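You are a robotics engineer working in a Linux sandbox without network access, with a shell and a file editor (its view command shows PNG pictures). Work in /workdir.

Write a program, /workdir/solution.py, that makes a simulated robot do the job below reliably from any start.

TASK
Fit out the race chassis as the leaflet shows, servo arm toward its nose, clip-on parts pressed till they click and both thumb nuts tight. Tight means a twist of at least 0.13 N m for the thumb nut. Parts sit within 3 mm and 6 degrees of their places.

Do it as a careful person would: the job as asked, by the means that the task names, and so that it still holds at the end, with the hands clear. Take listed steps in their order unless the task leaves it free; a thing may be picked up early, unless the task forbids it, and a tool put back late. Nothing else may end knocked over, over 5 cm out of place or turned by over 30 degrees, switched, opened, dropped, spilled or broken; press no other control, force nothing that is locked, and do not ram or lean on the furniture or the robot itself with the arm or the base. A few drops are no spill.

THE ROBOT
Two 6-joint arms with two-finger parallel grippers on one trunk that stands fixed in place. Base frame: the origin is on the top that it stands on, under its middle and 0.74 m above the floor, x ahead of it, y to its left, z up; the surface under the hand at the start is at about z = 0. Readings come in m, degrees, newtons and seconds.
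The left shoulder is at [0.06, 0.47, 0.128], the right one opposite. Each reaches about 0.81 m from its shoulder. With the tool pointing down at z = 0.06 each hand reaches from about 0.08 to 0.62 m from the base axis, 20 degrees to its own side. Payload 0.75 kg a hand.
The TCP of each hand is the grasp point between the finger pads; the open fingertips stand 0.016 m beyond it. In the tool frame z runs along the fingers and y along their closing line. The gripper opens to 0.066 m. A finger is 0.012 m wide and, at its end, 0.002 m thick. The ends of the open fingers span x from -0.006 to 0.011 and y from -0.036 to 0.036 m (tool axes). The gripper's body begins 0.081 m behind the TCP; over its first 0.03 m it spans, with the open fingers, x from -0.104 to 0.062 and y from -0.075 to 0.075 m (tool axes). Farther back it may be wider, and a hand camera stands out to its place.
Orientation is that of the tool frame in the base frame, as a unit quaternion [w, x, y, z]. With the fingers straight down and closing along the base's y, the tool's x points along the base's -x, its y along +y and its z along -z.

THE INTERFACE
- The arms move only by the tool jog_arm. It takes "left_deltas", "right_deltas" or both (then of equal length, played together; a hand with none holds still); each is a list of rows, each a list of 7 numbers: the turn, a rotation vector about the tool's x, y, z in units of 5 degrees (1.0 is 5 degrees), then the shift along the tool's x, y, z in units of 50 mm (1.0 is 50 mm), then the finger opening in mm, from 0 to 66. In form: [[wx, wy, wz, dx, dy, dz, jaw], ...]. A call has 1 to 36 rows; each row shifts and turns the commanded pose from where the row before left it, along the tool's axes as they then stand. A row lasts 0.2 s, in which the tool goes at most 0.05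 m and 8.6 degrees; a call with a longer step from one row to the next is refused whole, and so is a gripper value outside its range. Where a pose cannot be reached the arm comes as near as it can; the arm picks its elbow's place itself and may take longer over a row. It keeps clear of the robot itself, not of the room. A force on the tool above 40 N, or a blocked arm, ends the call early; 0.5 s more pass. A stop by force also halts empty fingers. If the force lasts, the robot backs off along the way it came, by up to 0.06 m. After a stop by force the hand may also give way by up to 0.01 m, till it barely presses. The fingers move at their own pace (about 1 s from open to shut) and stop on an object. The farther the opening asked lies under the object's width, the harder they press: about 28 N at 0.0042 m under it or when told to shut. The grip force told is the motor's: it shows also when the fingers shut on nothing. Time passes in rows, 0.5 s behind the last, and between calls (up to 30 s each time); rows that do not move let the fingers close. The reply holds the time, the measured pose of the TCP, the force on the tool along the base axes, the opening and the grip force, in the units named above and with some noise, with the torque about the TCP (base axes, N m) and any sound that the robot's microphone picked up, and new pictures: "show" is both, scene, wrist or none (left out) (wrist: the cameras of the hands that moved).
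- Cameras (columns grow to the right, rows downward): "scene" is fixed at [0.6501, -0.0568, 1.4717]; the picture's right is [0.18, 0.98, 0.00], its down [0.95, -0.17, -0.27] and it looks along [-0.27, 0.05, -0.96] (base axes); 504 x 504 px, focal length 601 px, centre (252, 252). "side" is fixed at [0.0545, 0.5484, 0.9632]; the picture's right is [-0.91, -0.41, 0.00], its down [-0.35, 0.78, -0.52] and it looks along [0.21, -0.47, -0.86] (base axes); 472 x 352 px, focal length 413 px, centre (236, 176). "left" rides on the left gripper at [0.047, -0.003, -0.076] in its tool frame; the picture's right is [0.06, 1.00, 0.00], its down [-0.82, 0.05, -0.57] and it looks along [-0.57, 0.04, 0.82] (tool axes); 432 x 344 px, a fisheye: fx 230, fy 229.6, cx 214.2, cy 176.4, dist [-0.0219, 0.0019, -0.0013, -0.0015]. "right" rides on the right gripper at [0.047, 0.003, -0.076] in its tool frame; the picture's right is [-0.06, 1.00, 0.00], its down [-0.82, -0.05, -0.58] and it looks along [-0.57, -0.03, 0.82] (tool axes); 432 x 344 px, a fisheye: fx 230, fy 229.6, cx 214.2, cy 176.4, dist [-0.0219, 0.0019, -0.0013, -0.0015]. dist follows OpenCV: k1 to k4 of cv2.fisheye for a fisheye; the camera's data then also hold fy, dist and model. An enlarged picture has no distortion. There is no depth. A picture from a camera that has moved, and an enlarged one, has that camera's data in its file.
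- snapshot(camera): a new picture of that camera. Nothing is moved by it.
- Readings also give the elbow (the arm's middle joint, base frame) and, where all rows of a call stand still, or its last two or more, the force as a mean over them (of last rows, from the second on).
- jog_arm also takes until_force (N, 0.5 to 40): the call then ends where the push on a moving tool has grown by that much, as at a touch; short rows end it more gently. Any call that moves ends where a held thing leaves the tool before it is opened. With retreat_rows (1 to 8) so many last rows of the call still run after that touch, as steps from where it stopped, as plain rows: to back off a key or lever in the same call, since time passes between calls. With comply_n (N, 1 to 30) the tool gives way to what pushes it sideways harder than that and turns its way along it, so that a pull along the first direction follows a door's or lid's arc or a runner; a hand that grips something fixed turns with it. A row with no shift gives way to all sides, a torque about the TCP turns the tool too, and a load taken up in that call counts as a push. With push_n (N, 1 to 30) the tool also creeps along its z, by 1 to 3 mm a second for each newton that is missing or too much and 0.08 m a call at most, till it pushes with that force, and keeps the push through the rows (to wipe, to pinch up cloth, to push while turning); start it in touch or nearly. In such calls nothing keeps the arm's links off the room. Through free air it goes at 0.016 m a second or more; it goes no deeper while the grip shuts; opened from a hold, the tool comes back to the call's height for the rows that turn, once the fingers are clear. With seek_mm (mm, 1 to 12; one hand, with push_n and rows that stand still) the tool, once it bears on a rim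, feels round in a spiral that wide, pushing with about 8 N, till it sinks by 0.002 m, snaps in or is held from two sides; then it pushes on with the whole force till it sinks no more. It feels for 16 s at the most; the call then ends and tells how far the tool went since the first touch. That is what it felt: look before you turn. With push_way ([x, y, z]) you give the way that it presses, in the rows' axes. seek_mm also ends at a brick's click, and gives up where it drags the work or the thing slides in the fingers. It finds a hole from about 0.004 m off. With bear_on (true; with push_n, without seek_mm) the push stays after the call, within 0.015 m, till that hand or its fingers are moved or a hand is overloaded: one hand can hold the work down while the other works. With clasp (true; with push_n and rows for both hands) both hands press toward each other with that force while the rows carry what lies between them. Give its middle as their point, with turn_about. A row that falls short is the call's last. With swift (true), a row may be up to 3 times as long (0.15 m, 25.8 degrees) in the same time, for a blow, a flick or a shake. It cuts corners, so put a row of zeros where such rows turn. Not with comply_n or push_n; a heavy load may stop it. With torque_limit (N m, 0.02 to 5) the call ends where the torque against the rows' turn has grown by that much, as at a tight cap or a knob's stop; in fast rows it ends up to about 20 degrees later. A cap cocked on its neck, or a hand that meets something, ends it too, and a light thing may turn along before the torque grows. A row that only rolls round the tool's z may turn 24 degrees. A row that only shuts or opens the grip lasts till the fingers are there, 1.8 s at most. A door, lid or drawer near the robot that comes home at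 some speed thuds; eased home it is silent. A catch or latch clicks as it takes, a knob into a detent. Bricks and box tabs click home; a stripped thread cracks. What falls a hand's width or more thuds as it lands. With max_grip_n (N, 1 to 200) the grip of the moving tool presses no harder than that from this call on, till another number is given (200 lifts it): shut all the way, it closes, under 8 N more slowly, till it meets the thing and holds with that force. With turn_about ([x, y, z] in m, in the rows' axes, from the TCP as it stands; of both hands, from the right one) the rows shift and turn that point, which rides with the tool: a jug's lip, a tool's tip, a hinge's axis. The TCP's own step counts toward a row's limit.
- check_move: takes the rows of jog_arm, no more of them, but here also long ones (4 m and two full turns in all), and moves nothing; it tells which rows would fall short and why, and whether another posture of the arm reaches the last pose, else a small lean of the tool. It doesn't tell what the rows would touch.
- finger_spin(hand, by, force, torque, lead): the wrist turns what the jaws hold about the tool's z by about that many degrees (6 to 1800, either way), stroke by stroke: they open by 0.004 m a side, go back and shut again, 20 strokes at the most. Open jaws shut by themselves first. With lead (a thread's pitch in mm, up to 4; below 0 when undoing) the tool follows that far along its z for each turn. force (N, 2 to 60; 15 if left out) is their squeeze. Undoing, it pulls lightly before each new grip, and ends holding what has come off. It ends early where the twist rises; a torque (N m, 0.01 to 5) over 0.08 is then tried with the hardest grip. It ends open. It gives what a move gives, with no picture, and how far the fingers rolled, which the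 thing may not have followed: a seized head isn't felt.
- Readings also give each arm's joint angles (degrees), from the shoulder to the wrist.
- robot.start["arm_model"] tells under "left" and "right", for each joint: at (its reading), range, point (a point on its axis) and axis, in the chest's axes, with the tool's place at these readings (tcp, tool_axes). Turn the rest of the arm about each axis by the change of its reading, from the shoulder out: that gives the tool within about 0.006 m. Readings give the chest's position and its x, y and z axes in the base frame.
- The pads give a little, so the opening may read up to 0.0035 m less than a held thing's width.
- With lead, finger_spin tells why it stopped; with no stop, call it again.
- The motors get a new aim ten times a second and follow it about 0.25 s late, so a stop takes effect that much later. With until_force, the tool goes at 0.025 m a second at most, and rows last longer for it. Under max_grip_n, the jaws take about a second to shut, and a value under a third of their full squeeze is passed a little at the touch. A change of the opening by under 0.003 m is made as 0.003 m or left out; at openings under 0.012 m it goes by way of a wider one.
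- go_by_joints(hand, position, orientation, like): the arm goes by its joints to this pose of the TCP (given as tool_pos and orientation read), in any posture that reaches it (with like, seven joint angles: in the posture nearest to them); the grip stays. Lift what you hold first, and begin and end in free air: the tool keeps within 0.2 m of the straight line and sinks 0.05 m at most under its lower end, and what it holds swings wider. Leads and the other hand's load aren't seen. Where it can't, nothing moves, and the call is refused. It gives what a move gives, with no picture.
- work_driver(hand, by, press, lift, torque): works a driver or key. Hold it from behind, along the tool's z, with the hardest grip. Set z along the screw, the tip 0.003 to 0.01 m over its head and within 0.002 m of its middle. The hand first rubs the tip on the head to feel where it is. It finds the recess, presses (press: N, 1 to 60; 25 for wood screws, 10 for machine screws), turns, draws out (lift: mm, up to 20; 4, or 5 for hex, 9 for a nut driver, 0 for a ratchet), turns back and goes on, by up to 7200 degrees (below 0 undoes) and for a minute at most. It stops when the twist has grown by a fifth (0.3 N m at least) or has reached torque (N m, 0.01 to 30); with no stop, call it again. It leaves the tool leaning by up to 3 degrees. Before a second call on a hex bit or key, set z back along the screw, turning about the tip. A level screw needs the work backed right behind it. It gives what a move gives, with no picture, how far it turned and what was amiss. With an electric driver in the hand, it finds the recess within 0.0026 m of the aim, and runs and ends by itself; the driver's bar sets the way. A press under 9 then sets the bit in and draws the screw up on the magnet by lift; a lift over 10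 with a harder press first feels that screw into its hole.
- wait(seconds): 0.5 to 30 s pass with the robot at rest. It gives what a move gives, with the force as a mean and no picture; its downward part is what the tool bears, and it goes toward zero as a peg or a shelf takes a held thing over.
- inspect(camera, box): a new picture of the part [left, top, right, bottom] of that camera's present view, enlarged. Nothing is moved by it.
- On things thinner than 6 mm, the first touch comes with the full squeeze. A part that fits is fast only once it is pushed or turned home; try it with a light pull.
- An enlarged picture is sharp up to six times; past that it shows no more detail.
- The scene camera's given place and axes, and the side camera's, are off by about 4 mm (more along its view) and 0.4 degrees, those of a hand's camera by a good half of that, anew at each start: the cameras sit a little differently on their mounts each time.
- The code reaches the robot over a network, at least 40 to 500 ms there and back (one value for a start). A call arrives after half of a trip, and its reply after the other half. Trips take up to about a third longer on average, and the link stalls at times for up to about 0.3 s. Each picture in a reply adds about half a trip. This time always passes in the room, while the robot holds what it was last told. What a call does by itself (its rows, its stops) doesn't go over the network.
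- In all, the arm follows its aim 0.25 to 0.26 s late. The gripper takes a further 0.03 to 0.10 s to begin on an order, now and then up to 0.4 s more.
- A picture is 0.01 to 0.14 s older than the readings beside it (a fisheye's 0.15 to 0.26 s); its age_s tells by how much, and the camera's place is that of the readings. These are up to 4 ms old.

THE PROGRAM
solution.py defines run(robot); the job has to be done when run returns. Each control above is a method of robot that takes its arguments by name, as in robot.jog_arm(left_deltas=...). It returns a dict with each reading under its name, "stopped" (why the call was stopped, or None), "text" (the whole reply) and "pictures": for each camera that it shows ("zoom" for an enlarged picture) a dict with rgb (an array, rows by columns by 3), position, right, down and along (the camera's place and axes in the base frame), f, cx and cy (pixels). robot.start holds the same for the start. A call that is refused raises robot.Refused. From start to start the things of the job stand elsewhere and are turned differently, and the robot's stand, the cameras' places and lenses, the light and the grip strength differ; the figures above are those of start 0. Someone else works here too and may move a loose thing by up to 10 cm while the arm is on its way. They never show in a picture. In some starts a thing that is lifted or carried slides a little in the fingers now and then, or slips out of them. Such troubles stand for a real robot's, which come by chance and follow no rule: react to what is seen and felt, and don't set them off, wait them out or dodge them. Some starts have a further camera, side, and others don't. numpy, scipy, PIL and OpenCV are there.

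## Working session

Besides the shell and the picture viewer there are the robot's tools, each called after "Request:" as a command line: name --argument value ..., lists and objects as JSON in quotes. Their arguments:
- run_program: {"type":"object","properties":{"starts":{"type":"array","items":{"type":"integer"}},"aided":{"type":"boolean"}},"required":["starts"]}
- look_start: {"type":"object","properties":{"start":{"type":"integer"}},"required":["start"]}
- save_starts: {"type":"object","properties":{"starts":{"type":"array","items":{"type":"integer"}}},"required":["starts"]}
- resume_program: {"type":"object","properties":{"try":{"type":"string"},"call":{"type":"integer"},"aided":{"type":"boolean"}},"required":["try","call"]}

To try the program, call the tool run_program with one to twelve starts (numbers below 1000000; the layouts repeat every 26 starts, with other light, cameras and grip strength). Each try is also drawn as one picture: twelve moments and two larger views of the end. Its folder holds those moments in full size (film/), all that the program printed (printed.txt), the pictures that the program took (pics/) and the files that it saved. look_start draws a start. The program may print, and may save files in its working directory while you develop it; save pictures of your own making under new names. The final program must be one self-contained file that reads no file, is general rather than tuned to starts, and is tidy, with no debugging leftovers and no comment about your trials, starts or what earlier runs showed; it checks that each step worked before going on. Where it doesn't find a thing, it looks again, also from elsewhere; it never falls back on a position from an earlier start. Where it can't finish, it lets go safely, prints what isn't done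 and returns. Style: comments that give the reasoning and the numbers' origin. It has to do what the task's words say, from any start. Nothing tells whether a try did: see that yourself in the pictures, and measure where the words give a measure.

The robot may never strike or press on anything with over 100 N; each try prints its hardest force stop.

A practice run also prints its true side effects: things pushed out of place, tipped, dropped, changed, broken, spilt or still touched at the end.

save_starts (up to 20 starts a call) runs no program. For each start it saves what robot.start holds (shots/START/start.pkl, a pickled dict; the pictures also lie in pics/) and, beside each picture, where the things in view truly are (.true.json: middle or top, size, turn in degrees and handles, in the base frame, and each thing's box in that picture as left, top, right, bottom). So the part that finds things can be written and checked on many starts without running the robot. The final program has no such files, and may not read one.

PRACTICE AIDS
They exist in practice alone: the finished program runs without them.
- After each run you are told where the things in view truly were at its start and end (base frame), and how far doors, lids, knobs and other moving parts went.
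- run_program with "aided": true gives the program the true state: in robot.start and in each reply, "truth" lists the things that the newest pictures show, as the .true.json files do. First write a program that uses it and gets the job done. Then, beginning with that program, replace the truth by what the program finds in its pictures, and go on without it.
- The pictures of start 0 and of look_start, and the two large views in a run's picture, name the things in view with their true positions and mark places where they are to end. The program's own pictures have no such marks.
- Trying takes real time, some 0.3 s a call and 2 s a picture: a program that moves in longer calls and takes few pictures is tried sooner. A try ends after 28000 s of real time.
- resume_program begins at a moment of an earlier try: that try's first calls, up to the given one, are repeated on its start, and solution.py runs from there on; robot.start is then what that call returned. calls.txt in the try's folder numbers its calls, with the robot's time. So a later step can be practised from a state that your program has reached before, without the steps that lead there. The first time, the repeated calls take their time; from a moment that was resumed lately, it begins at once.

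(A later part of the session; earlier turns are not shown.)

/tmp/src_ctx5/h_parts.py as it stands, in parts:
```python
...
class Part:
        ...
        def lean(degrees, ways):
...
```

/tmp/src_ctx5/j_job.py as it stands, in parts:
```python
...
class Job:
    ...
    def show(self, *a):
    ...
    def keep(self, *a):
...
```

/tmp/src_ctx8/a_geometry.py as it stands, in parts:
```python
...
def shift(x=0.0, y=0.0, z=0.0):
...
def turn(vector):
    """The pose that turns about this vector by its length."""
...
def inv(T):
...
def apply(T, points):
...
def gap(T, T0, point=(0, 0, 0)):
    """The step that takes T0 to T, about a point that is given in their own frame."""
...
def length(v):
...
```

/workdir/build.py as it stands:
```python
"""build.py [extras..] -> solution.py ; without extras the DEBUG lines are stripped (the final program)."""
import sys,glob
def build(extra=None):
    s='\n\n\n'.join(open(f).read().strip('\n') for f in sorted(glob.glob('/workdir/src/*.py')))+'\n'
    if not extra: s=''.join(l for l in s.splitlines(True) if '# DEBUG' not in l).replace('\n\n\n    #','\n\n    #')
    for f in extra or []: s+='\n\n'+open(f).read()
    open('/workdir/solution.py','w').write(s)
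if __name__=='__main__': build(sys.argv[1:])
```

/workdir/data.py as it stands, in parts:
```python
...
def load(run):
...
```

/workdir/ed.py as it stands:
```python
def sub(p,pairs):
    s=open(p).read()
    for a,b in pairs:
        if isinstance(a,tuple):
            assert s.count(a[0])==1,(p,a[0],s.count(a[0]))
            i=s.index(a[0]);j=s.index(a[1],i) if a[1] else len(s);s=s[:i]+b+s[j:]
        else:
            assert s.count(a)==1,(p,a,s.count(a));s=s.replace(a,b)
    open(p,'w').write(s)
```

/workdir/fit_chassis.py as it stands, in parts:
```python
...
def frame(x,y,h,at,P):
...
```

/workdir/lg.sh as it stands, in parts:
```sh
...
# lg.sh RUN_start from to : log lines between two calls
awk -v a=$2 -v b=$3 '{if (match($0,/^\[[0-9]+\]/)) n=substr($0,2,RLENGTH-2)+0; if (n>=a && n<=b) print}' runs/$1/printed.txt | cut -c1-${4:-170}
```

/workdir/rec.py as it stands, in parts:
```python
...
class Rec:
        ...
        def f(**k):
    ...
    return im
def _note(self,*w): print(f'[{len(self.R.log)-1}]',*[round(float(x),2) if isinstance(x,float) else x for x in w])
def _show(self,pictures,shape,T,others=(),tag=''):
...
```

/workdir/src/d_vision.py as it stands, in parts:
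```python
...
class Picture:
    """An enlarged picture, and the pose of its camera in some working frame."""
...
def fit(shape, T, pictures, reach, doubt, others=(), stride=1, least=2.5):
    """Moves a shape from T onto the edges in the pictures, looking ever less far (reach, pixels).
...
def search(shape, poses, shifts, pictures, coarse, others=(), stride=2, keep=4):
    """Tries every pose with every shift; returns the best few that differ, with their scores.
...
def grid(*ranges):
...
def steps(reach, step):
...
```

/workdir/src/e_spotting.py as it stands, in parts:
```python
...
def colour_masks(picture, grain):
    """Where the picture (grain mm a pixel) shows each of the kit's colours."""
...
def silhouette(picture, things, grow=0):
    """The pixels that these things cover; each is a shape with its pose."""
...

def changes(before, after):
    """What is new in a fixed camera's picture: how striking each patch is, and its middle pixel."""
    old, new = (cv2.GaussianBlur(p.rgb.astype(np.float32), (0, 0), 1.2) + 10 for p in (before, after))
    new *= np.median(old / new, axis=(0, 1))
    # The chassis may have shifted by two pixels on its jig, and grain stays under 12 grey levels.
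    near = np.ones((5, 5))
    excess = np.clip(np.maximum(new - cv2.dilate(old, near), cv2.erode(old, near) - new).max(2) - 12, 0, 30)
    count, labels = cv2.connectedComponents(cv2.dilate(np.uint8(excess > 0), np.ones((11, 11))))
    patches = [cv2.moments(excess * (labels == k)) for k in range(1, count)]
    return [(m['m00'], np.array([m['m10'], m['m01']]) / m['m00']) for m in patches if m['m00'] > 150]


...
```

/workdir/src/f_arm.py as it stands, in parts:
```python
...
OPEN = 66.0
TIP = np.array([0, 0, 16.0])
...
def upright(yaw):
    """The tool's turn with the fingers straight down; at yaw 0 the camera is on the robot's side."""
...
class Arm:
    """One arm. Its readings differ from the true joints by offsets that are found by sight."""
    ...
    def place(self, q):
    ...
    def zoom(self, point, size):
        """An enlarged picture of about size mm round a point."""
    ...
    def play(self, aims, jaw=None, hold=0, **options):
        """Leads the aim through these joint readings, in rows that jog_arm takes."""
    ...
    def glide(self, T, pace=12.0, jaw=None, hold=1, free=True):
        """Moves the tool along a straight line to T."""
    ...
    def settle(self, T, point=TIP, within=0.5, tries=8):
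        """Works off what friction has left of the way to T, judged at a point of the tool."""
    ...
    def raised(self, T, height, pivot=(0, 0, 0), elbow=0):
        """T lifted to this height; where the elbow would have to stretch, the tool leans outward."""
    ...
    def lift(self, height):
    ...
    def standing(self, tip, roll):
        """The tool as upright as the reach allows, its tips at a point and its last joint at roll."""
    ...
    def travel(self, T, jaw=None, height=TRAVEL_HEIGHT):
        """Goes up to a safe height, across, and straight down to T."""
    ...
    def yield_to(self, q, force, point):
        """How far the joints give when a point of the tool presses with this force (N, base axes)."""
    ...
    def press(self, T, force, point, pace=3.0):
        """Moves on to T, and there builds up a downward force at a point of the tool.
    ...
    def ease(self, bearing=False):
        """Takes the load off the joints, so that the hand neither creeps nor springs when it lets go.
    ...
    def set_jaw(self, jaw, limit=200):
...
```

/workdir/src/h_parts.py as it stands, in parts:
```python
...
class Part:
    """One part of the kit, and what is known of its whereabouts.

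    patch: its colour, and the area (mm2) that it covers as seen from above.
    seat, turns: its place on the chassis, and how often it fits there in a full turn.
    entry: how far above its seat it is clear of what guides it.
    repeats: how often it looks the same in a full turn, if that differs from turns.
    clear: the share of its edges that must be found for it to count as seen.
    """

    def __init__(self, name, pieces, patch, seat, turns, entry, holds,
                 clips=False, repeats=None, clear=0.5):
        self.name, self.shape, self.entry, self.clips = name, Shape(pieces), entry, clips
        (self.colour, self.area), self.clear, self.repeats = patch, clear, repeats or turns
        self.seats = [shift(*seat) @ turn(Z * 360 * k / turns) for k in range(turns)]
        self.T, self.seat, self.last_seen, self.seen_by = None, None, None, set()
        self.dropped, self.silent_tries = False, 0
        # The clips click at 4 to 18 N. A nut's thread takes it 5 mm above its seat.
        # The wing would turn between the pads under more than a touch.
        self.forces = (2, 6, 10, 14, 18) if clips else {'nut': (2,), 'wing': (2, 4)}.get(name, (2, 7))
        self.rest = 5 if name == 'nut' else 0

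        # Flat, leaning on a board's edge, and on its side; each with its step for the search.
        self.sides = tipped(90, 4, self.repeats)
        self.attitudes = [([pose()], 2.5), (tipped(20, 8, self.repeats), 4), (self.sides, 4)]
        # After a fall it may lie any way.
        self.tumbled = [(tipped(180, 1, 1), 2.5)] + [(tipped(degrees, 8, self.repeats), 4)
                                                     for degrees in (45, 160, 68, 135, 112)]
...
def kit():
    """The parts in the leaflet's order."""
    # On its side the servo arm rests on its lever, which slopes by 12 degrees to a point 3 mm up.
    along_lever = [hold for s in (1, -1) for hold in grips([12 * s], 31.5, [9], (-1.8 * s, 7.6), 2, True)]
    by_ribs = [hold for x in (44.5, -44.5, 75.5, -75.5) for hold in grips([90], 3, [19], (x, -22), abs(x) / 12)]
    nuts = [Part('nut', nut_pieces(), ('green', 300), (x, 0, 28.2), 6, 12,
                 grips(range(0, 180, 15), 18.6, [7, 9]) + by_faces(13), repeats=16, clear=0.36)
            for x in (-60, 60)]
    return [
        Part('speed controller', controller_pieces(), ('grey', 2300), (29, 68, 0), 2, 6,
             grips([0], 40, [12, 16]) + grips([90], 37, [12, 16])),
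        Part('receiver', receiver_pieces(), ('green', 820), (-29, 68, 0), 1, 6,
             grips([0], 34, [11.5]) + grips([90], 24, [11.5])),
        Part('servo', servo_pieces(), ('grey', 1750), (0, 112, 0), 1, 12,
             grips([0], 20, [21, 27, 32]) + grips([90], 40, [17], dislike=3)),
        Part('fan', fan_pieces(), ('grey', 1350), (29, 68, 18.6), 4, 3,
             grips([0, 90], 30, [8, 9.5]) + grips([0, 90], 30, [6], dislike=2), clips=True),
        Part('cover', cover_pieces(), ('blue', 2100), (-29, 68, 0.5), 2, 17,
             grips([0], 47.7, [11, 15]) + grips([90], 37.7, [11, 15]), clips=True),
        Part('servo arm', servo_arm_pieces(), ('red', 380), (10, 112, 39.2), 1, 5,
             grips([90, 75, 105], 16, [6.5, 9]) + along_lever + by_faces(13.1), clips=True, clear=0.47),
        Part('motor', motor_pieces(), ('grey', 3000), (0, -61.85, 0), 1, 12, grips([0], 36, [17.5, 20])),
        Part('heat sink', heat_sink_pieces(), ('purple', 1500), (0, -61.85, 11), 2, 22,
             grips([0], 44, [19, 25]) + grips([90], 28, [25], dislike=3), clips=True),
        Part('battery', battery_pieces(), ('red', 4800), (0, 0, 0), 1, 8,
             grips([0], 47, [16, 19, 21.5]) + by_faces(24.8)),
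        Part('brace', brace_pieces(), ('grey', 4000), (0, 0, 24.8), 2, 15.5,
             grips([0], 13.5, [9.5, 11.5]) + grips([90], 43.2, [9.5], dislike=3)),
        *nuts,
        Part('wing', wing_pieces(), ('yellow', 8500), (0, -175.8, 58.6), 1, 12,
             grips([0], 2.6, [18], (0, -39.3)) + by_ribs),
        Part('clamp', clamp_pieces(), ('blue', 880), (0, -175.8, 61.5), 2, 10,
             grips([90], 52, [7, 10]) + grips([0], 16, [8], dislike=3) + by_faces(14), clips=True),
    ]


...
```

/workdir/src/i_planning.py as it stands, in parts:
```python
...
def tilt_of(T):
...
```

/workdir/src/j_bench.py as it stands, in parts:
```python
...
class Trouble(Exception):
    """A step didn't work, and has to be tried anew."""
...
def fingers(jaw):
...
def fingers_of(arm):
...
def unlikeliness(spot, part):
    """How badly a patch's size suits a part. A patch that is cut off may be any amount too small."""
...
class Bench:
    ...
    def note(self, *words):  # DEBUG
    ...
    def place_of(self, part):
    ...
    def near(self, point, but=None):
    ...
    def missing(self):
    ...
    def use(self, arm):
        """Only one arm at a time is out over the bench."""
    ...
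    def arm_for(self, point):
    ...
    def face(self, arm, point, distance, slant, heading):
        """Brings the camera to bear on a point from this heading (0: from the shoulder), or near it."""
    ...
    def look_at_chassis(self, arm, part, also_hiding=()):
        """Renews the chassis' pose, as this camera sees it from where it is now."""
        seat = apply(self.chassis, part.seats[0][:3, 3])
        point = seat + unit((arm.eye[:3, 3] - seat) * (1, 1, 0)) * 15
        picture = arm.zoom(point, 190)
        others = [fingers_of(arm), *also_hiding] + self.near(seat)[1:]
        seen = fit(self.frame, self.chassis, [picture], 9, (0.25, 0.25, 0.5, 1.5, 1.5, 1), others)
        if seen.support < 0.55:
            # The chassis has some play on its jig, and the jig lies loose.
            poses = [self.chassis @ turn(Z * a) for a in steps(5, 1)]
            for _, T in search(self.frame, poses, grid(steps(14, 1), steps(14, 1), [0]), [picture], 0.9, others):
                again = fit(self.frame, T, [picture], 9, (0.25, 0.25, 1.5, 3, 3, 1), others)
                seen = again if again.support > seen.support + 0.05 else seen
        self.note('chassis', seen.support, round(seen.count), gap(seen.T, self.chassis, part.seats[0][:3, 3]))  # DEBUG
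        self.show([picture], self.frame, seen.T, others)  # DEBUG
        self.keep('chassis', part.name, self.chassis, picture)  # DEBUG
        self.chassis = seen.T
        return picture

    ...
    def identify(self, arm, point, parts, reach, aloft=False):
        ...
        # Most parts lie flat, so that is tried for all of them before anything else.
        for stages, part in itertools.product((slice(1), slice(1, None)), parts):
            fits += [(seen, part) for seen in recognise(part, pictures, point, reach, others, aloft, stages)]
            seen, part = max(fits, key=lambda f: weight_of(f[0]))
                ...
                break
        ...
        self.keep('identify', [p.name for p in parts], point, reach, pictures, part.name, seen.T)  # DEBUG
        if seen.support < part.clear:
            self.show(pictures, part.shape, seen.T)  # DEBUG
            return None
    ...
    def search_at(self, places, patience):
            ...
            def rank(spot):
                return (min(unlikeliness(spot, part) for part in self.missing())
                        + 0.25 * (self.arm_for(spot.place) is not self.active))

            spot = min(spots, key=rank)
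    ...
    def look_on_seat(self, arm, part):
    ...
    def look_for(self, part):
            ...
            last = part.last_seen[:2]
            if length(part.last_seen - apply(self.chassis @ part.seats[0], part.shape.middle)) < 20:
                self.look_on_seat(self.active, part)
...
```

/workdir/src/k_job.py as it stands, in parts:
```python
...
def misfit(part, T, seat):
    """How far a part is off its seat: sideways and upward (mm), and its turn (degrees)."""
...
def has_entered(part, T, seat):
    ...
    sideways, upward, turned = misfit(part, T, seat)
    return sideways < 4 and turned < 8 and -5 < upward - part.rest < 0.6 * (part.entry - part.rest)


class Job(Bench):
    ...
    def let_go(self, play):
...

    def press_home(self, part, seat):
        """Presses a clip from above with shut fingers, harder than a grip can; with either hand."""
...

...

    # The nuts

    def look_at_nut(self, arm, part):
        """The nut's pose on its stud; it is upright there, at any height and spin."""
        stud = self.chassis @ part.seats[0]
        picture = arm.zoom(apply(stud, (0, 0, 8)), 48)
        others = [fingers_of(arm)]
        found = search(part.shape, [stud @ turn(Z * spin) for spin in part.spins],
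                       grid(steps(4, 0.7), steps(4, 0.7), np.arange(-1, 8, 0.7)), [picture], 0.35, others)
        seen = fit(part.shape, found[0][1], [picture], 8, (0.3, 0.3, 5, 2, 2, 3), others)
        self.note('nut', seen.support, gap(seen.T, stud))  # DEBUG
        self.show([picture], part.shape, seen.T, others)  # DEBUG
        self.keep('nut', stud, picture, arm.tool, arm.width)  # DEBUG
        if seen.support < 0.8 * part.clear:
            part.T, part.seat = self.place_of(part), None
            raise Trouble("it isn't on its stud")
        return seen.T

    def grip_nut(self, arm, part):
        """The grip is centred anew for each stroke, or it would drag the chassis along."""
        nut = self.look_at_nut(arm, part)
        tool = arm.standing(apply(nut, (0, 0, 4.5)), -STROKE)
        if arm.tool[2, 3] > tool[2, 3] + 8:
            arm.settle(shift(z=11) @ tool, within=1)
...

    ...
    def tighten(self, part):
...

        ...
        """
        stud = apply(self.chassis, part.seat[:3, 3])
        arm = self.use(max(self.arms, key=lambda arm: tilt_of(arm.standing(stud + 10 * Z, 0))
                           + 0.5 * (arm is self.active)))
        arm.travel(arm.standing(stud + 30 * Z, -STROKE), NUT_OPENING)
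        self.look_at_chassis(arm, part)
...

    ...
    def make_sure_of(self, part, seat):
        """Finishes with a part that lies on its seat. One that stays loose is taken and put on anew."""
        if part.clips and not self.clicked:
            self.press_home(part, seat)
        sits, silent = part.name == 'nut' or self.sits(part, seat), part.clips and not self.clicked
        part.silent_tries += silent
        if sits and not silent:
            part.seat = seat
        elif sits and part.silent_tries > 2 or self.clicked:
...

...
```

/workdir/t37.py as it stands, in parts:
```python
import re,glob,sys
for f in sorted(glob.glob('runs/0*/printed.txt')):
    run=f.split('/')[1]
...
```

Request:
resume_program --try "032_start3" --call 429 --aided true

```text
start 3: the program ran to its end; ended at 880 s after 14 calls; force stops 0; side effects: none; picture: runs/040_start3/film.png
truly, at the start (base frame, m): steering servo middle [0.273, 0.127, 0.028], turned -48.0 degrees; radio receiver middle [0.272, 0.25, 0.014], turned -136.0 degrees; speed controller middle [0.468, 0.161, 0.017], turned -176.0 degrees; brushless motor middle [0.236, -0.491, 0.022], turned -83.0 degrees; race battery middle [0.303, -0.388, 0.019], turned -90.0 degrees; battery brace middle [0.496, -0.51, 0.014], turned 145.0 degrees; buggy wing middle [0.461, -0.388, 0.02], turned -90.0 degrees; servo arm middle [0.329, 0.135, 0.013], turned -131.0 degrees; receiver cover middle [0.341, 0.287, 0.015], turned -149.0 degrees; cooling fan middle [0.388, 0.219, 0.012], turned -65.0 degrees; heat sink middle [0.41, -0.517, 0.019], turned -112.0 degrees; thumb nut middle [0.5, 0.11, 0.009], turned -61.0 degrees; thumb nut middle [0.531, 0.161, 0.008], turned -132.0 degrees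; wing clamp middle [0.51, 0.248, 0.013], turned 0.0 degrees; race chassis middle [0.375, -0.115, 0.052], turned -90.0 degrees; set-up jig middle [0.375, -0.104, 0.007], turned -90.0 degrees
truly, at the end (base frame, m): steering servo middle [0.375, -0.002, 0.05], turned -90.0 degrees; speed controller middle [0.404, -0.046, 0.039], turned 90.0 degrees; brushless motor middle [0.236, -0.491, 0.022], turned -83.0 degrees; race battery middle [0.303, -0.388, 0.019], turned -90.0 degrees; battery brace middle [0.496, -0.51, 0.014], turned 145.0 degrees; buggy wing middle [0.461, -0.388, 0.02], turned -90.0 degrees; servo arm middle [0.385, 0.006, 0.074], turned -92.0 degrees; receiver cover middle [0.346, -0.046, 0.039], turned 90.0 degrees; cooling fan middle [0.404, -0.046, 0.053], turned -180.0 degrees; heat sink middle [0.41, -0.517, 0.019], turned -112.0 degrees; thumb nut middle [0.5, 0.11, 0.009], turned -62.0 degrees; thumb nut middle [0.531, 0.161, 0.008], turned -132.0 degrees; wing clamp middle [0.51, 0.248, 0.013], turned 0.0 degrees; race chassis middle [0.375, -0.115, 0.052], turned -90.0 degrees; set-up jig middle [0.375, -0.104, 0.007], turned -90.0 degrees; radio parts board middle [0.387, 0.196, 0.003], turned -90.0 degrees
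[([0.385, 0.007, 0.075], -91.0, 0)]
[8] touch 4.0 [-0.2   0.03 -0.3  -0.58  0.53  1.47] [4.2, -5.5, -1.9] [] [([0.385, 0.007, 0.075], -92.0, 3)]
[10] quick 14 [ 0.    0.18 -0.25 -1.41  1.8   3.34] [-3.5, 6.9, -4.8] [] [([0.385, 0.007, 0.075], -92.0, 0)]
[12] quick 20 [-0.32 -0.16 -0.28 -1.04  0.72  7.6 ] [-6.0, 8.5, -5.5] [] [([0.385, 0.006, 0.075], -92.0, 0)]
[14] quick 26 [-0.18 -0.06 -0.29 -0.7  -0.12  5.66] [-4.6, 7.9, -4.6] ['snap'] [([0.385, 0.006, 0.074], -92.0, 0)]
cpu 0 calls 15
```

```bash
cd /workdir; export OMP_NUM_THREADS=1 OPENBLAS_NUM_THREADS=1; cat > x10.py <<'E'
def tr(J,a):
    r=a.robot.inspect(camera=a.name,box=[100,60,330,290])
    return [(t['centre'][2],t['yaw'],t.get('tilt')) for t in r['truth'] if t['name'] in('servo arm',)]
def test(J):
    L=J.load;arm=L.arm;part=L.part;seat=part.seats[0]
    J.let_go(6);print(tr(J,arm))
    rise=6
    top = apply(J.chassis @ seat, (0, 0, part.shape.corners[:, 2].max() + rise))
    bearing=math.degrees(math.atan2(*(top-arm.shoulder)[1::-1]))
    over0=arm.raised(shift(*top) @ upright(bearing) @ shift(*-TIP), 0, TIP, elbow=38)
    for jaw,dx,dy,forces in [(0,-1.5,1.2,[15]),(0,-1.5,-1.2,[15]),(0,0,1.2,[15]),(0,-3,-1.2,[15]),(8,-1.5,1.2,[15]),(8,-1.5,-1.2,[15]),(8,-3,0,[15]),(8,0,0,[15]),(8,-1.5,0,[18,21,24,27,30])]:
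      over=over0@shift(x=dx,y=dy)
      for force in forces:
        arm.glide(shift(z=4)@over,jaw=jaw);arm.glide(over);arm.settle(over,within=0.5)
        T=shift(z=-rise) @ over
        arm.press(T, 2, TIP);g0=gap(arm.tool, T, TIP)[3:]
        base=arm.aim.copy();q=arm.joints
        give=arm.yield_to(q,T[:3,2]*force,TIP)
        arm.play([base+give]*2)
        g=gap(arm.tool, T, TIP)[3:];F=arm.reply[arm.name + '_contact_force'];t=tr(J,arm)
        arm.ease();arm.lift(5)
        J.note('quick',jaw,dx,dy,force,g0,g,F, J.sounds,t,tr(J,arm))
        if J.clicked: return
E
python mkresume.py 032_start3 429 x10.py
```

```text
(no output)
```

Request:
resume_program --try "032_start3" --call 429 --aided true

```text
start 3: the program ran to its end; ended at 971 s after 107 calls; force stops 0; side effects: none; picture: runs/041_start3/film.png
truly, at the start (base frame, m): steering servo middle [0.273, 0.127, 0.028], turned -48.0 degrees; radio receiver middle [0.272, 0.25, 0.014], turned -136.0 degrees; speed controller middle [0.468, 0.161, 0.017], turned -176.0 degrees; brushless motor middle [0.236, -0.491, 0.022], turned -83.0 degrees; race battery middle [0.303, -0.388, 0.019], turned -90.0 degrees; battery brace middle [0.496, -0.51, 0.014], turned 145.0 degrees; buggy wing middle [0.461, -0.388, 0.02], turned -90.0 degrees; servo arm middle [0.329, 0.135, 0.013], turned -131.0 degrees; receiver cover middle [0.341, 0.287, 0.015], turned -149.0 degrees; cooling fan middle [0.388, 0.219, 0.012], turned -65.0 degrees; heat sink middle [0.41, -0.517, 0.019], turned -112.0 degrees; thumb nut middle [0.5, 0.11, 0.009], turned -61.0 degrees; thumb nut middle [0.531, 0.161, 0.008], turned -132.0 degrees; wing clamp middle [0.51, 0.248, 0.013], turned 0.0 degrees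; race chassis middle [0.375, -0.115, 0.052], turned -90.0 degrees; set-up jig middle [0.375, -0.104, 0.007], turned -90.0 degrees
truly, at the end (base frame, m): steering servo middle [0.374, -0.002, 0.05], turned -90.0 degrees; speed controller middle [0.404, -0.046, 0.039], turned 90.0 degrees; brushless motor middle [0.236, -0.491, 0.022], turned -83.0 degrees; race battery middle [0.303, -0.388, 0.019], turned -90.0 degrees; battery brace middle [0.496, -0.51, 0.014], turned 145.0 degrees; buggy wing middle [0.461, -0.388, 0.02], turned -90.0 degrees; servo arm middle [0.383, 0.006, 0.074], turned -81.0 degrees; receiver cover middle [0.346, -0.046, 0.039], turned 90.0 degrees; cooling fan middle [0.404, -0.046, 0.053], turned -180.0 degrees; heat sink middle [0.41, -0.517, 0.019], turned -112.0 degrees; thumb nut middle [0.5, 0.11, 0.009], turned -62.0 degrees; thumb nut middle [0.531, 0.161, 0.008], turned -132.0 degrees; wing clamp middle [0.51, 0.248, 0.013], turned 0.0 degrees; race chassis middle [0.375, -0.115, 0.052], turned -90.0 degrees; set-up jig middle [0.375, -0.104, 0.007], turned -90.0 degrees; radio parts board middle [0.387, 0.196, 0.003], turned -90.0 degrees
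[(0.075, -91.0, 0)]
[12] quick 0 -1.5 1.2 15 [-0.66  0.82  1.64] [-1.14  1.41  0.45] [10.7, -15.6, 14.3] [] [(0.074, -91.0, 5)] [(0.075, -91.0, 0)]
[28] quick 0 -1.5 -1.2 15 [-0.35  0.39  1.53] [-0.93  1.19  0.52] [11.1, -16.6, 14.4] [] [(0.074, -91.0, 5)] [(0.075, -91.0, 0)]
[37] quick 0 0 1.2 15 [-1.12  1.17  1.55] [-1.52  2.25  0.61] [8.9, -14.4, 13.7] [] [(0.074, -92.0, 4)] [(0.075, -92.0, 0)]
[45] quick 0 -3 -1.2 15 [-1.04  1.48  1.41] [-1.96  2.3   0.38] [9.0, -16.4, 13.5] [] [(0.074, -93.0, 4)] [(0.075, -93.0, 0)]
[57] quick 8 -1.5 1.2 15 [-0.77  1.05  1.52] [-1.38  2.49  0.5 ] [11.4, -16.3, 13.8] [] [(0.074, -93.0, 4)] [(0.075, -92.0, 0)]
[65] quick 8 -1.5 -1.2 15 [-0.33  1.    1.54] [-1.35  2.23  0.52] [8.4, -13.2, 12.6] [] [(0.074, -92.0, 5)] [(0.075, -89.0, 0)]
[73] quick 8 -3 0 15 [-0.45  0.13  1.54] [-1.4   1.41  0.81] [-3.8, 6.2, 5.8] [] [(0.074, -89.0, 4)] [(0.075, -87.0, 0)]
[83] quick 8 0 0 15 [-0.81  0.62  1.67] [-1.66  2.21  0.53] [-0.4, -0.2, 7.0] [] [(0.074, -88.0, 5)] [(0.075, -85.0, 0)]
[91] quick 8 -1.5 0 18 [-0.15  1.39  1.75] [-1.57  2.91  0.53] [-4.0, 5.7, 6.9] [] [(0.074, -86.0, 6)] [(0.075, -83.0, 0)]
[99] quick 8 -1.5 0 21 [-0.05  0.55  1.37] [-1.18  1.91  0.35] [11.3, -16.5, 18.4] [] [(0.073, -82.0, 5)] [(0.075, -80.0, 0)]
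[107] quick 8 -1.5 0 24 [-0.81  0.56  1.46] [-1.67  2.1  -0.16] [9.5, -14.7, 21.9] ['snap'] [(0.073, -80.0, 4)] [(0.074, -81.0, 0)]
cpu 1 calls 108
```

```bash
cd /workdir; export OMP_NUM_THREADS=1 OPENBLAS_NUM_THREADS=1; cp -r src /tmp/src_ctx9a; cat > /tmp/e1.py <<'E'
from ed import sub
sub('src/k_job.py',[
("""    return sideways < 4 and turned < 8 and -5 < upward - part.rest < 0.6 * (part.entry - part.rest)
""","""    # Beside its stud, a nut would be 11 mm off at least.
    return (sideways < (9 if part.name == 'nut' else 4) and turned < 8
            and -5 < upward - part.rest < 0.6 * (part.entry - part.rest))
"""),
(("    def press_home(self","    # The nuts"),'''    def upright_arm(self, point):
        """The arm that reaches a point with the least lean."""
        return self.use(max(self.arms, key=lambda arm: tilt_of(arm.standing(point, 0))
                            + 0.5 * (arm is self.active)))

    def press_home(self, part, seat):
        """Presses a clip from above with shut fingers, harder than a grip can.

        The part tilts till it lies flush with the fingertips, and jams from 7 degrees on;
        so the tool stands as upright as it can, and pushes along its own axis.
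        """
        rise = part.entry + 4
        top = apply(self.chassis @ seat, (0, 0, part.shape.corners[:, 2].max()))
        arm = self.upright_arm(top + rise * Z)
        arm.travel(arm.standing(top + (rise + 10) * Z, 0), OPEN)
        self.look_at_chassis(arm, part)
        top = apply(self.chassis @ seat, (0, 0, part.shape.corners[:, 2].max()))
        over = arm.standing(top + rise * Z, 0)
        arm.set_jaw(0)
        arm.glide(over, pace=4)
        arm.settle(over, within=0.6)
        arm.press(shift(z=-rise) @ over, 2, TIP)
        touching, joints = arm.aim, arm.joints
        for force in (10, 17, 22, 26):
            if not self.clicked:
                arm.play([touching + arm.yield_to(joints, over[:3, 2] * force, TIP)], hold=1)
                self.note('top press', arm.name, force, gap(arm.tool, shift(z=-rise) @ over, TIP), np.array(arm.reply[arm.name + '_contact_force']), self.sounds)  # DEBUG
        arm.ease()
        arm.lift(30)
        arm.set_jaw(40)

    def sits(self, part, seat, proud=0.0, askew=5.0):
        """Whether a part that was let go sits as it should; in doubt it is seen from more sides.

        Part and chassis are seen from the same posture, so that the arm's errors drop out.
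        proud, askew: how far it may stand above its seat (mm), and be turned (degrees).
        """
        def is_right(T):
            sideways, upward, turned = misfit(part, T, self.chassis @ seat)
            self.note('sits', sideways, upward, turned)  # DEBUG
            return math.hypot(sideways, upward - np.clip(upward, 0, proud)) < 2.5 and turned < askew

        arm, shape, part.T = self.active, part.shape, self.chassis @ seat
        point = apply(part.T, shape.middle)
        for heading in (None, -45, 45):
            if heading is None or self.face(arm, point, 150 + shape.radius, 32, heading):
                self.look_at_chassis(arm, part)
                picture = arm.zoom(point, 2 * shape.radius + 24)
                others = self.near(point, part) + [fingers_of(arm)]
                seen = max((fit(shape, self.chassis @ seat @ turn(Z * spin), [picture], 12,
                                (2, 2, 2, 1.5, 1.5, 1.2), others) for spin in part.spins), key=lambda f: f.support)
                self.note('on seat', seen.support)  # DEBUG
                self.show([picture], shape, seen.T, others)  # DEBUG
                if seen.support > part.clear + 0.05 and is_right(seen.T):
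                    return True
        if not self.look_on_seat(arm, part):
            raise Trouble("it isn't seen on its seat")
        return is_right(part.T)

'''),
(("    def look_at_nut(","    def grip_nut("),'''    def look_at_nut(self, arm, part):
        """The nut's pose on its stud; it is upright there, at any height and spin."""
        shape, stud = part.shape, self.chassis @ part.seats[0]
        picture, others = arm.zoom(apply(stud, (0, 0, 8)), 48), [fingers_of(arm)]
        shifts = grid(steps(8, 0.7), steps(8, 0.7), np.arange(-1, 8, 1.4))
        # Ribs that are matched to their neighbours fit fairly well too, so each spin gets its own fit.
        found = [search(shape, [stud @ turn(Z * spin)], shifts, [picture], 0.35, others)[0][1]
                 for spin in part.spins]
        seen = max((fit(shape, T, [picture], reach, (0.3, 0.3, 5, 2, 2, 3), others)
                    for T in found for reach in (8, 4)), key=lambda f: f.support)
        self.note('nut', seen.support, gap(seen.T, stud))  # DEBUG
        self.show([picture], part.shape, seen.T, others)  # DEBUG
        self.keep('nut', stud, picture, arm.tool, arm.width)  # DEBUG
        if seen.support < part.clear:
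            part.T, part.seat = self.place_of(part), None
            raise Trouble("it isn't on its stud")
        # The strokes make the chassis creep, and the nut shows by how much.
        self.chassis = shift(*gap(seen.T, stud)[3:5]) @ self.chassis
        return seen.T

'''),
("""        arm = self.use(max(self.arms, key=lambda arm: tilt_of(arm.standing(stud + 10 * Z, 0))
                           + 0.5 * (arm is self.active)))
""","""        arm = self.upright_arm(stud + 10 * Z)
"""),
("""        if part.clips and not self.clicked:
            self.press_home(part, seat)
""","""        if part.clips and not self.clicked:
            # A clip that takes askew stays so, and the press may turn it by another degree or two.
            if not self.sits(part, seat, 0.6 * part.entry, 3.5):
                return
            self.press_home(part, seat)
"""),
])
sub('src/j_bench.py',[
("        if seen.support < 0.55:\n            # The chassis has some play on its jig, and the jig lies loose.\n",
 "        if seen.support < 0.7:\n            # The chassis has some play on its jig; a wall's width off, half of its edges still fit.\n"),
("again.support > seen.support + 0.05","again.support > seen.support + 0.04"),
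("""        if seen.support < part.clear:
            self.show(pictures""","""        share = max(colour_share(part, seen.T, picture, [(fingers(OPEN), picture.frame @ inv(arm.mount))])
                    for picture in pictures)
        self.note('   colour', share, part.share)  # DEBUG
        if seen.support < part.clear or share < part.share / 2:
            self.show(pictures"""),
("""                return (min(unlikeliness(spot, part) for part in self.missing())
                        + 0.25 * (self.arm_for(spot.place) is not self.active))
""","""                # The leaflet is full of small drawings, so what lies about there comes last.
                x, y = spot.place[:2] - self.chassis[:2, 3]
                return (min(unlikeliness(spot, part) for part in self.missing())
                        + 0.25 * (self.arm_for(spot.place) is not self.active)
                        + 0.8 * (x > 170 and -235 < y < 270))
"""),
("if length(part.last_seen - apply(self.chassis @ part.seats[0], part.shape.middle)) < 20:",
 "if length(last - apply(self.chassis @ part.seats[0], part.shape.middle)[:2]) < 30:"),
])
sub('src/e_spotting.py',[
("def changes(before, after):",'''def colour_share(part, T, picture, hiding):
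    """The share of a part's outline that is filled with its colour; of the grey ones, with black."""
    inside = silhouette(picture, [(part.shape, T)]) & ~silhouette(picture, hiding, 4)
    if part.colour == 'grey':
        value = picture.rgb.max(2)
        filled = value < 0.6 * np.percentile(value, 70)
    else:
        filled = colour_masks(picture, length(T[:3, 3] - picture.frame[:3, 3]) / picture.f)[part.colour]
    return filled[inside].sum() / max(inside.sum(), 1)


def changes(before, after):'''),
])
sub('src/h_parts.py',[
("    patch: its colour, and the area (mm2) that it covers as seen from above.","    patch: its colour, the area (mm2) that it covers as seen from above, and the colour's share of it."),
("(self.colour, self.area), self.clear","(self.colour, self.area, self.share), self.clear"),
("(2, 6, 10, 14, 18) if clips","(2, 6, 10, 13, 16) if clips"),
("('green', 300)","('green', 300, 0.9)"),("('grey', 2300)","('grey', 2300, 0.3)"),("('green', 820)","('green', 820, 0.8)"),
("('grey', 1750)","('grey', 1750, 0.7)"),("('grey', 1350)","('grey', 1350, 0.9)"),("('blue', 2100)","('blue', 2100, 0.9)"),
("('red', 380)","('red', 380, 0.9)"),("('grey', 3000)","('grey', 3000, 0.6)"),("('purple', 1500)","('purple', 1500, 0.8)"),
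("('red', 4800)","('red', 4800, 0.35)"),("('grey', 4000)","('grey', 4000, 0.9)"),("('yellow', 8500)","('yellow', 8500, 0.5)"),("('blue', 880)","('blue', 880, 0.8)"),
])
E
python /tmp/e1.py 2>&1 || PYTHONPATH=/workdir python /tmp/e1.py; grep -n "ground\b" src/j_bench.py | head -3; sed -n '/def make_sure_of/,/def recover/p' src/k_job.py
```

```text
78:    def obstacles(self, but=None, ground=0.0):
79:        """All that a hand must keep off; ground lifts the table and the boards."""
80:        return ([(shape, shift(z=ground) @ T) for shape, T in [(TABLE, pose())] + self.boards]
    def make_sure_of(self, part, seat):
        """Finishes with a part that lies on its seat. One that stays loose is taken and put on anew."""
        if part.clips and not self.clicked:
            # A clip that takes askew stays so, and the press may turn it by another degree or two.
            if not self.sits(part, seat, 0.6 * part.entry, 3.5):
                return
            self.press_home(part, seat)
        sits, silent = part.name == 'nut' or self.sits(part, seat), part.clips and not self.clicked
        part.silent_tries += silent
        if sits and not silent:
            part.seat = seat
        elif sits and part.silent_tries > 2 or self.clicked:
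            part.seat = seat
            self.doubts.append(f'the {part.name} ' + ('gave no click' if silent else 'clicked, but looks askew'))

    def recover(self, part):
```

```bash
cd /workdir; export OMP_NUM_THREADS=1 OPENBLAS_NUM_THREADS=1; cat > t36.py <<'E'
import pickle,glob,re
exec(''.join(open(f).read()+'\n' for f in sorted(glob.glob('src/*.py'))))
K={p.name:p for p in kit()}
class R0: start=pickle.load(open('states/032_start3_429.pkl','rb'))['start']
M={s:Arm(R0,s,[]).mount for s in('left','right')}
def share(part,T,pictures):
    m=M['left' if T[1,3]>0 else 'right']
    return max(colour_share(part,T,p,[(fingers(OPEN),p.frame@inv(m))]) for p in pictures)/part.share
R=collections.defaultdict(list)
for f in sorted(glob.glob('runs/0[23]*/kept.pkl')):
    run=f.split('/')[1]
    if run<'026': continue
    sup={int(m[1]):float(m[2]) for m in re.finditer(r"\[(\d+)\] identify \[.*?\] [a-z ]+ ([\d.]+)",open(f'runs/{run}/printed.txt').read())}
    for e in pickle.load(open(f,'rb')):
        if e[1]=='identify' and len(e)==8:
            n,_,names,point,reach,pics,name,T=e
            if n in sup and sup[n]>K[name].clear-0.08 and not(run=='032_start37' and n>640):
                R[name].append((round(float(share(K[name],T,[Picture(d,d['frame']) for d in pics])),2),sup[n],run[:3]+run[9:],n))
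for k,v in R.items():
    v.sort();print(k,len(v),'median',v[len(v)//2][0],v[:10 if k=='brace' else 3])
E
python t36.py
cat > x10.py <<'E'
def test(J):
    L=J.load;arm=L.arm;part=L.part;seat=part.seats[0]
    J.let_go(6);J.make_sure_of(part,seat);print(part.seat is not None,J.doubts)
E
python mkresume.py 032_start3 429 x10.py
```

```text
battery 20 median 1.16 [(1.09, 0.84, '03028', 136), (1.09, 0.85, '03231', 137), (1.1, 0.83, '02728', 143)]
heat sink 21 median 1.18 [(1.0, 0.8, '02837', 71), (1.0, 0.8, '03037', 71), (1.0, 0.8, '03237', 71)]
servo arm 67 median 1.08 [(1.04, 0.75, '02830', 98), (1.04, 0.76, '03030', 101), (1.04, 0.81, '02827', 100)]
nut 60 median 1.08 [(0.0, 0.36, '03224', 825), (0.97, 0.58, '03237', 96), (0.98, 0.59, '02837', 96)]
receiver 22 median 1.07 [(0.86, 0.85, '03027', 79), (0.87, 0.86, '02827', 88), (0.87, 0.86, '03227', 79)]
clamp 29 median 1.19 [(1.13, 0.88, '03031', 104), (1.14, 0.88, '02718', 101), (1.14, 0.88, '02831', 104)]
cover 20 median 1.05 [(0.96, 0.81, '0328', 99), (1.0, 0.79, '03231', 77), (1.0, 0.81, '02831', 84)]
fan 24 median 1.02 [(0.96, 0.87, '0323', 303), (1.01, 0.85, '02830', 107), (1.01, 0.87, '03227', 117)]
servo 22 median 1.11 [(0.69, 0.47, '02837', 158), (1.0, 0.73, '02830', 116), (1.0, 0.74, '03030', 119)]
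speed controller 24 median 1.21 [(1.0, 0.77, '03224', 127), (1.05, 0.78, '02718', 131), (1.11, 0.81, '0323', 119)]
brace 29 median 1.08 [(0.18, 0.52, '03237', 127), (0.2, 0.47, '03028', 126), (0.21, 0.48, '02837', 127), (0.23, 0.48, '03237', 626), (0.23, 0.49, '03037', 129), (0.47, 0.71, '03237', 634), (0.48, 0.72, '03237', 614), (1.03, 0.83, '02718', 498), (1.05, 0.8, '03028', 213), (1.06, 0.79, '03224', 140)]
motor 21 median 1.15 [(1.05, 0.76, '03227', 132), (1.06, 0.75, '02827', 141), (1.06, 0.76, '03027', 141)]
wing 58 median 1.35 [(0.93, 0.77, '02718', 150), (1.11, 0.68, '0328', 138), (1.11, 0.72, '03037', 2325)]
```

Request:
resume_program --try "032_start3" --call 429

```text
start 3: the program ran to its end; ended at 906 s after 25 calls; force stops 0; side effects: none; picture: runs/042_start3/film.png
truly, at the start (base frame, m): steering servo middle [0.273, 0.127, 0.028], turned -48.0 degrees; radio receiver middle [0.272, 0.25, 0.014], turned -136.0 degrees; speed controller middle [0.468, 0.161, 0.017], turned -176.0 degrees; brushless motor middle [0.236, -0.491, 0.022], turned -83.0 degrees; race battery middle [0.303, -0.388, 0.019], turned -90.0 degrees; battery brace middle [0.496, -0.51, 0.014], turned 145.0 degrees; buggy wing middle [0.461, -0.388, 0.02], turned -90.0 degrees; servo arm middle [0.329, 0.135, 0.013], turned -131.0 degrees; receiver cover middle [0.341, 0.287, 0.015], turned -149.0 degrees; cooling fan middle [0.388, 0.219, 0.012], turned -65.0 degrees; heat sink middle [0.41, -0.517, 0.019], turned -112.0 degrees; thumb nut middle [0.5, 0.11, 0.009], turned -61.0 degrees; thumb nut middle [0.531, 0.161, 0.008], turned -132.0 degrees; wing clamp middle [0.51, 0.248, 0.013], turned 0.0 degrees; race chassis middle [0.375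, -0.115, 0.052], turned -90.0 degrees; set-up jig middle [0.375, -0.104, 0.007], turned -90.0 degrees
truly, at the end (base frame, m): steering servo middle [0.375, -0.002, 0.05], turned -90.0 degrees; speed controller middle [0.404, -0.046, 0.039], turned 90.0 degrees; brushless motor middle [0.236, -0.491, 0.022], turned -83.0 degrees; race battery middle [0.303, -0.388, 0.019], turned -90.0 degrees; battery brace middle [0.496, -0.51, 0.014], turned 145.0 degrees; buggy wing middle [0.461, -0.388, 0.02], turned -90.0 degrees; servo arm middle [0.385, 0.006, 0.074], turned -91.0 degrees; receiver cover middle [0.346, -0.046, 0.039], turned 90.0 degrees; cooling fan middle [0.404, -0.046, 0.053], turned -180.0 degrees; heat sink middle [0.41, -0.517, 0.019], turned -112.0 degrees; thumb nut middle [0.5, 0.11, 0.009], turned -62.0 degrees; thumb nut middle [0.531, 0.161, 0.008], turned -132.0 degrees; wing clamp middle [0.51, 0.248, 0.013], turned 0.0 degrees; race chassis middle [0.375, -0.115, 0.052], turned -90.0 degrees; set-up jig middle [0.375, -0.104, 0.007], turned -90.0 degrees; radio parts board middle [0.387, 0.196, 0.003], turned -90.0 degrees
[4] chassis 0.73 375 [ 0.01 -0.04  0.02 -0.04  0.16  0.03]
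[5] on seat 0.79
[5] sits 0.58 0.1 1.12
[10] chassis 0.84 332 [ 0.01 -0.02 -0.04  0.85  0.65  0.48]
[18] top press right 10 [-0.12  0.16  0.23 -1.78 -1.63  1.78] [0.7 1.  3.7] []
[19] top press right 17 [-0.31  0.12  0.21 -1.5  -2.61  1.78] [-2.1 -4.2  6.9] []
[20] top press right 22 [-0.04 -0.02  0.25 -1.16 -2.13  0.35] [10.1 16.3 18.4] ['snap']
[24] chassis 0.81 327 [ 0.01  0.   -0.06  0.1  -0.03  0.14]
[25] on seat 0.85
[25] sits 0.44 -0.69 0.67
True []
cpu 1 calls 26
```

```bash
cd /workdir; export OMP_NUM_THREADS=1 OPENBLAS_NUM_THREADS=1; sed -i 's|share < part.share / 2|share < 0.6 * part.share|' src/j_bench.py
python - <<'E'
from ed import sub
sub('rec.py',[("def _note(self,*w): print(f'[{len(self.R.log)-1}]',*[round(float(x),2) if isinstance(x,float) else x for x in w])",
"""import builtins
NOTES=open('notes.txt','w',buffering=1)
def print(*a,**k): builtins.print(*a,**k);builtins.print(*a,file=NOTES)
def _note(self,*w): builtins.print(f'[{len(self.R.log)-1}]',*[round(float(x),2) if isinstance(x,float) else x for x in w],file=NOTES)""")])
E
sed -i 's|runs/$1/printed.txt|$(ls runs/$1/notes.txt runs/$1/printed.txt 2>/dev/null \| head -1)|' lg.sh; cat lg.sh; sed -i "s|runs/0\*/printed.txt|runs/0*/notes.txt|" t37.py; python build.py rec.py
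```

```text
#!/bin/bash
# lg.sh RUN_start from to : log lines between two calls
awk -v a=$2 -v b=$3 '{if (match($0,/^\[[0-9]+\]/)) n=substr($0,2,RLENGTH-2)+0; if (n>=a && n<=b) print}' $(ls runs/$1/notes.txt runs/$1/printed.txt 2>/dev/null | head -1) | cut -c1-${4:-170}
```

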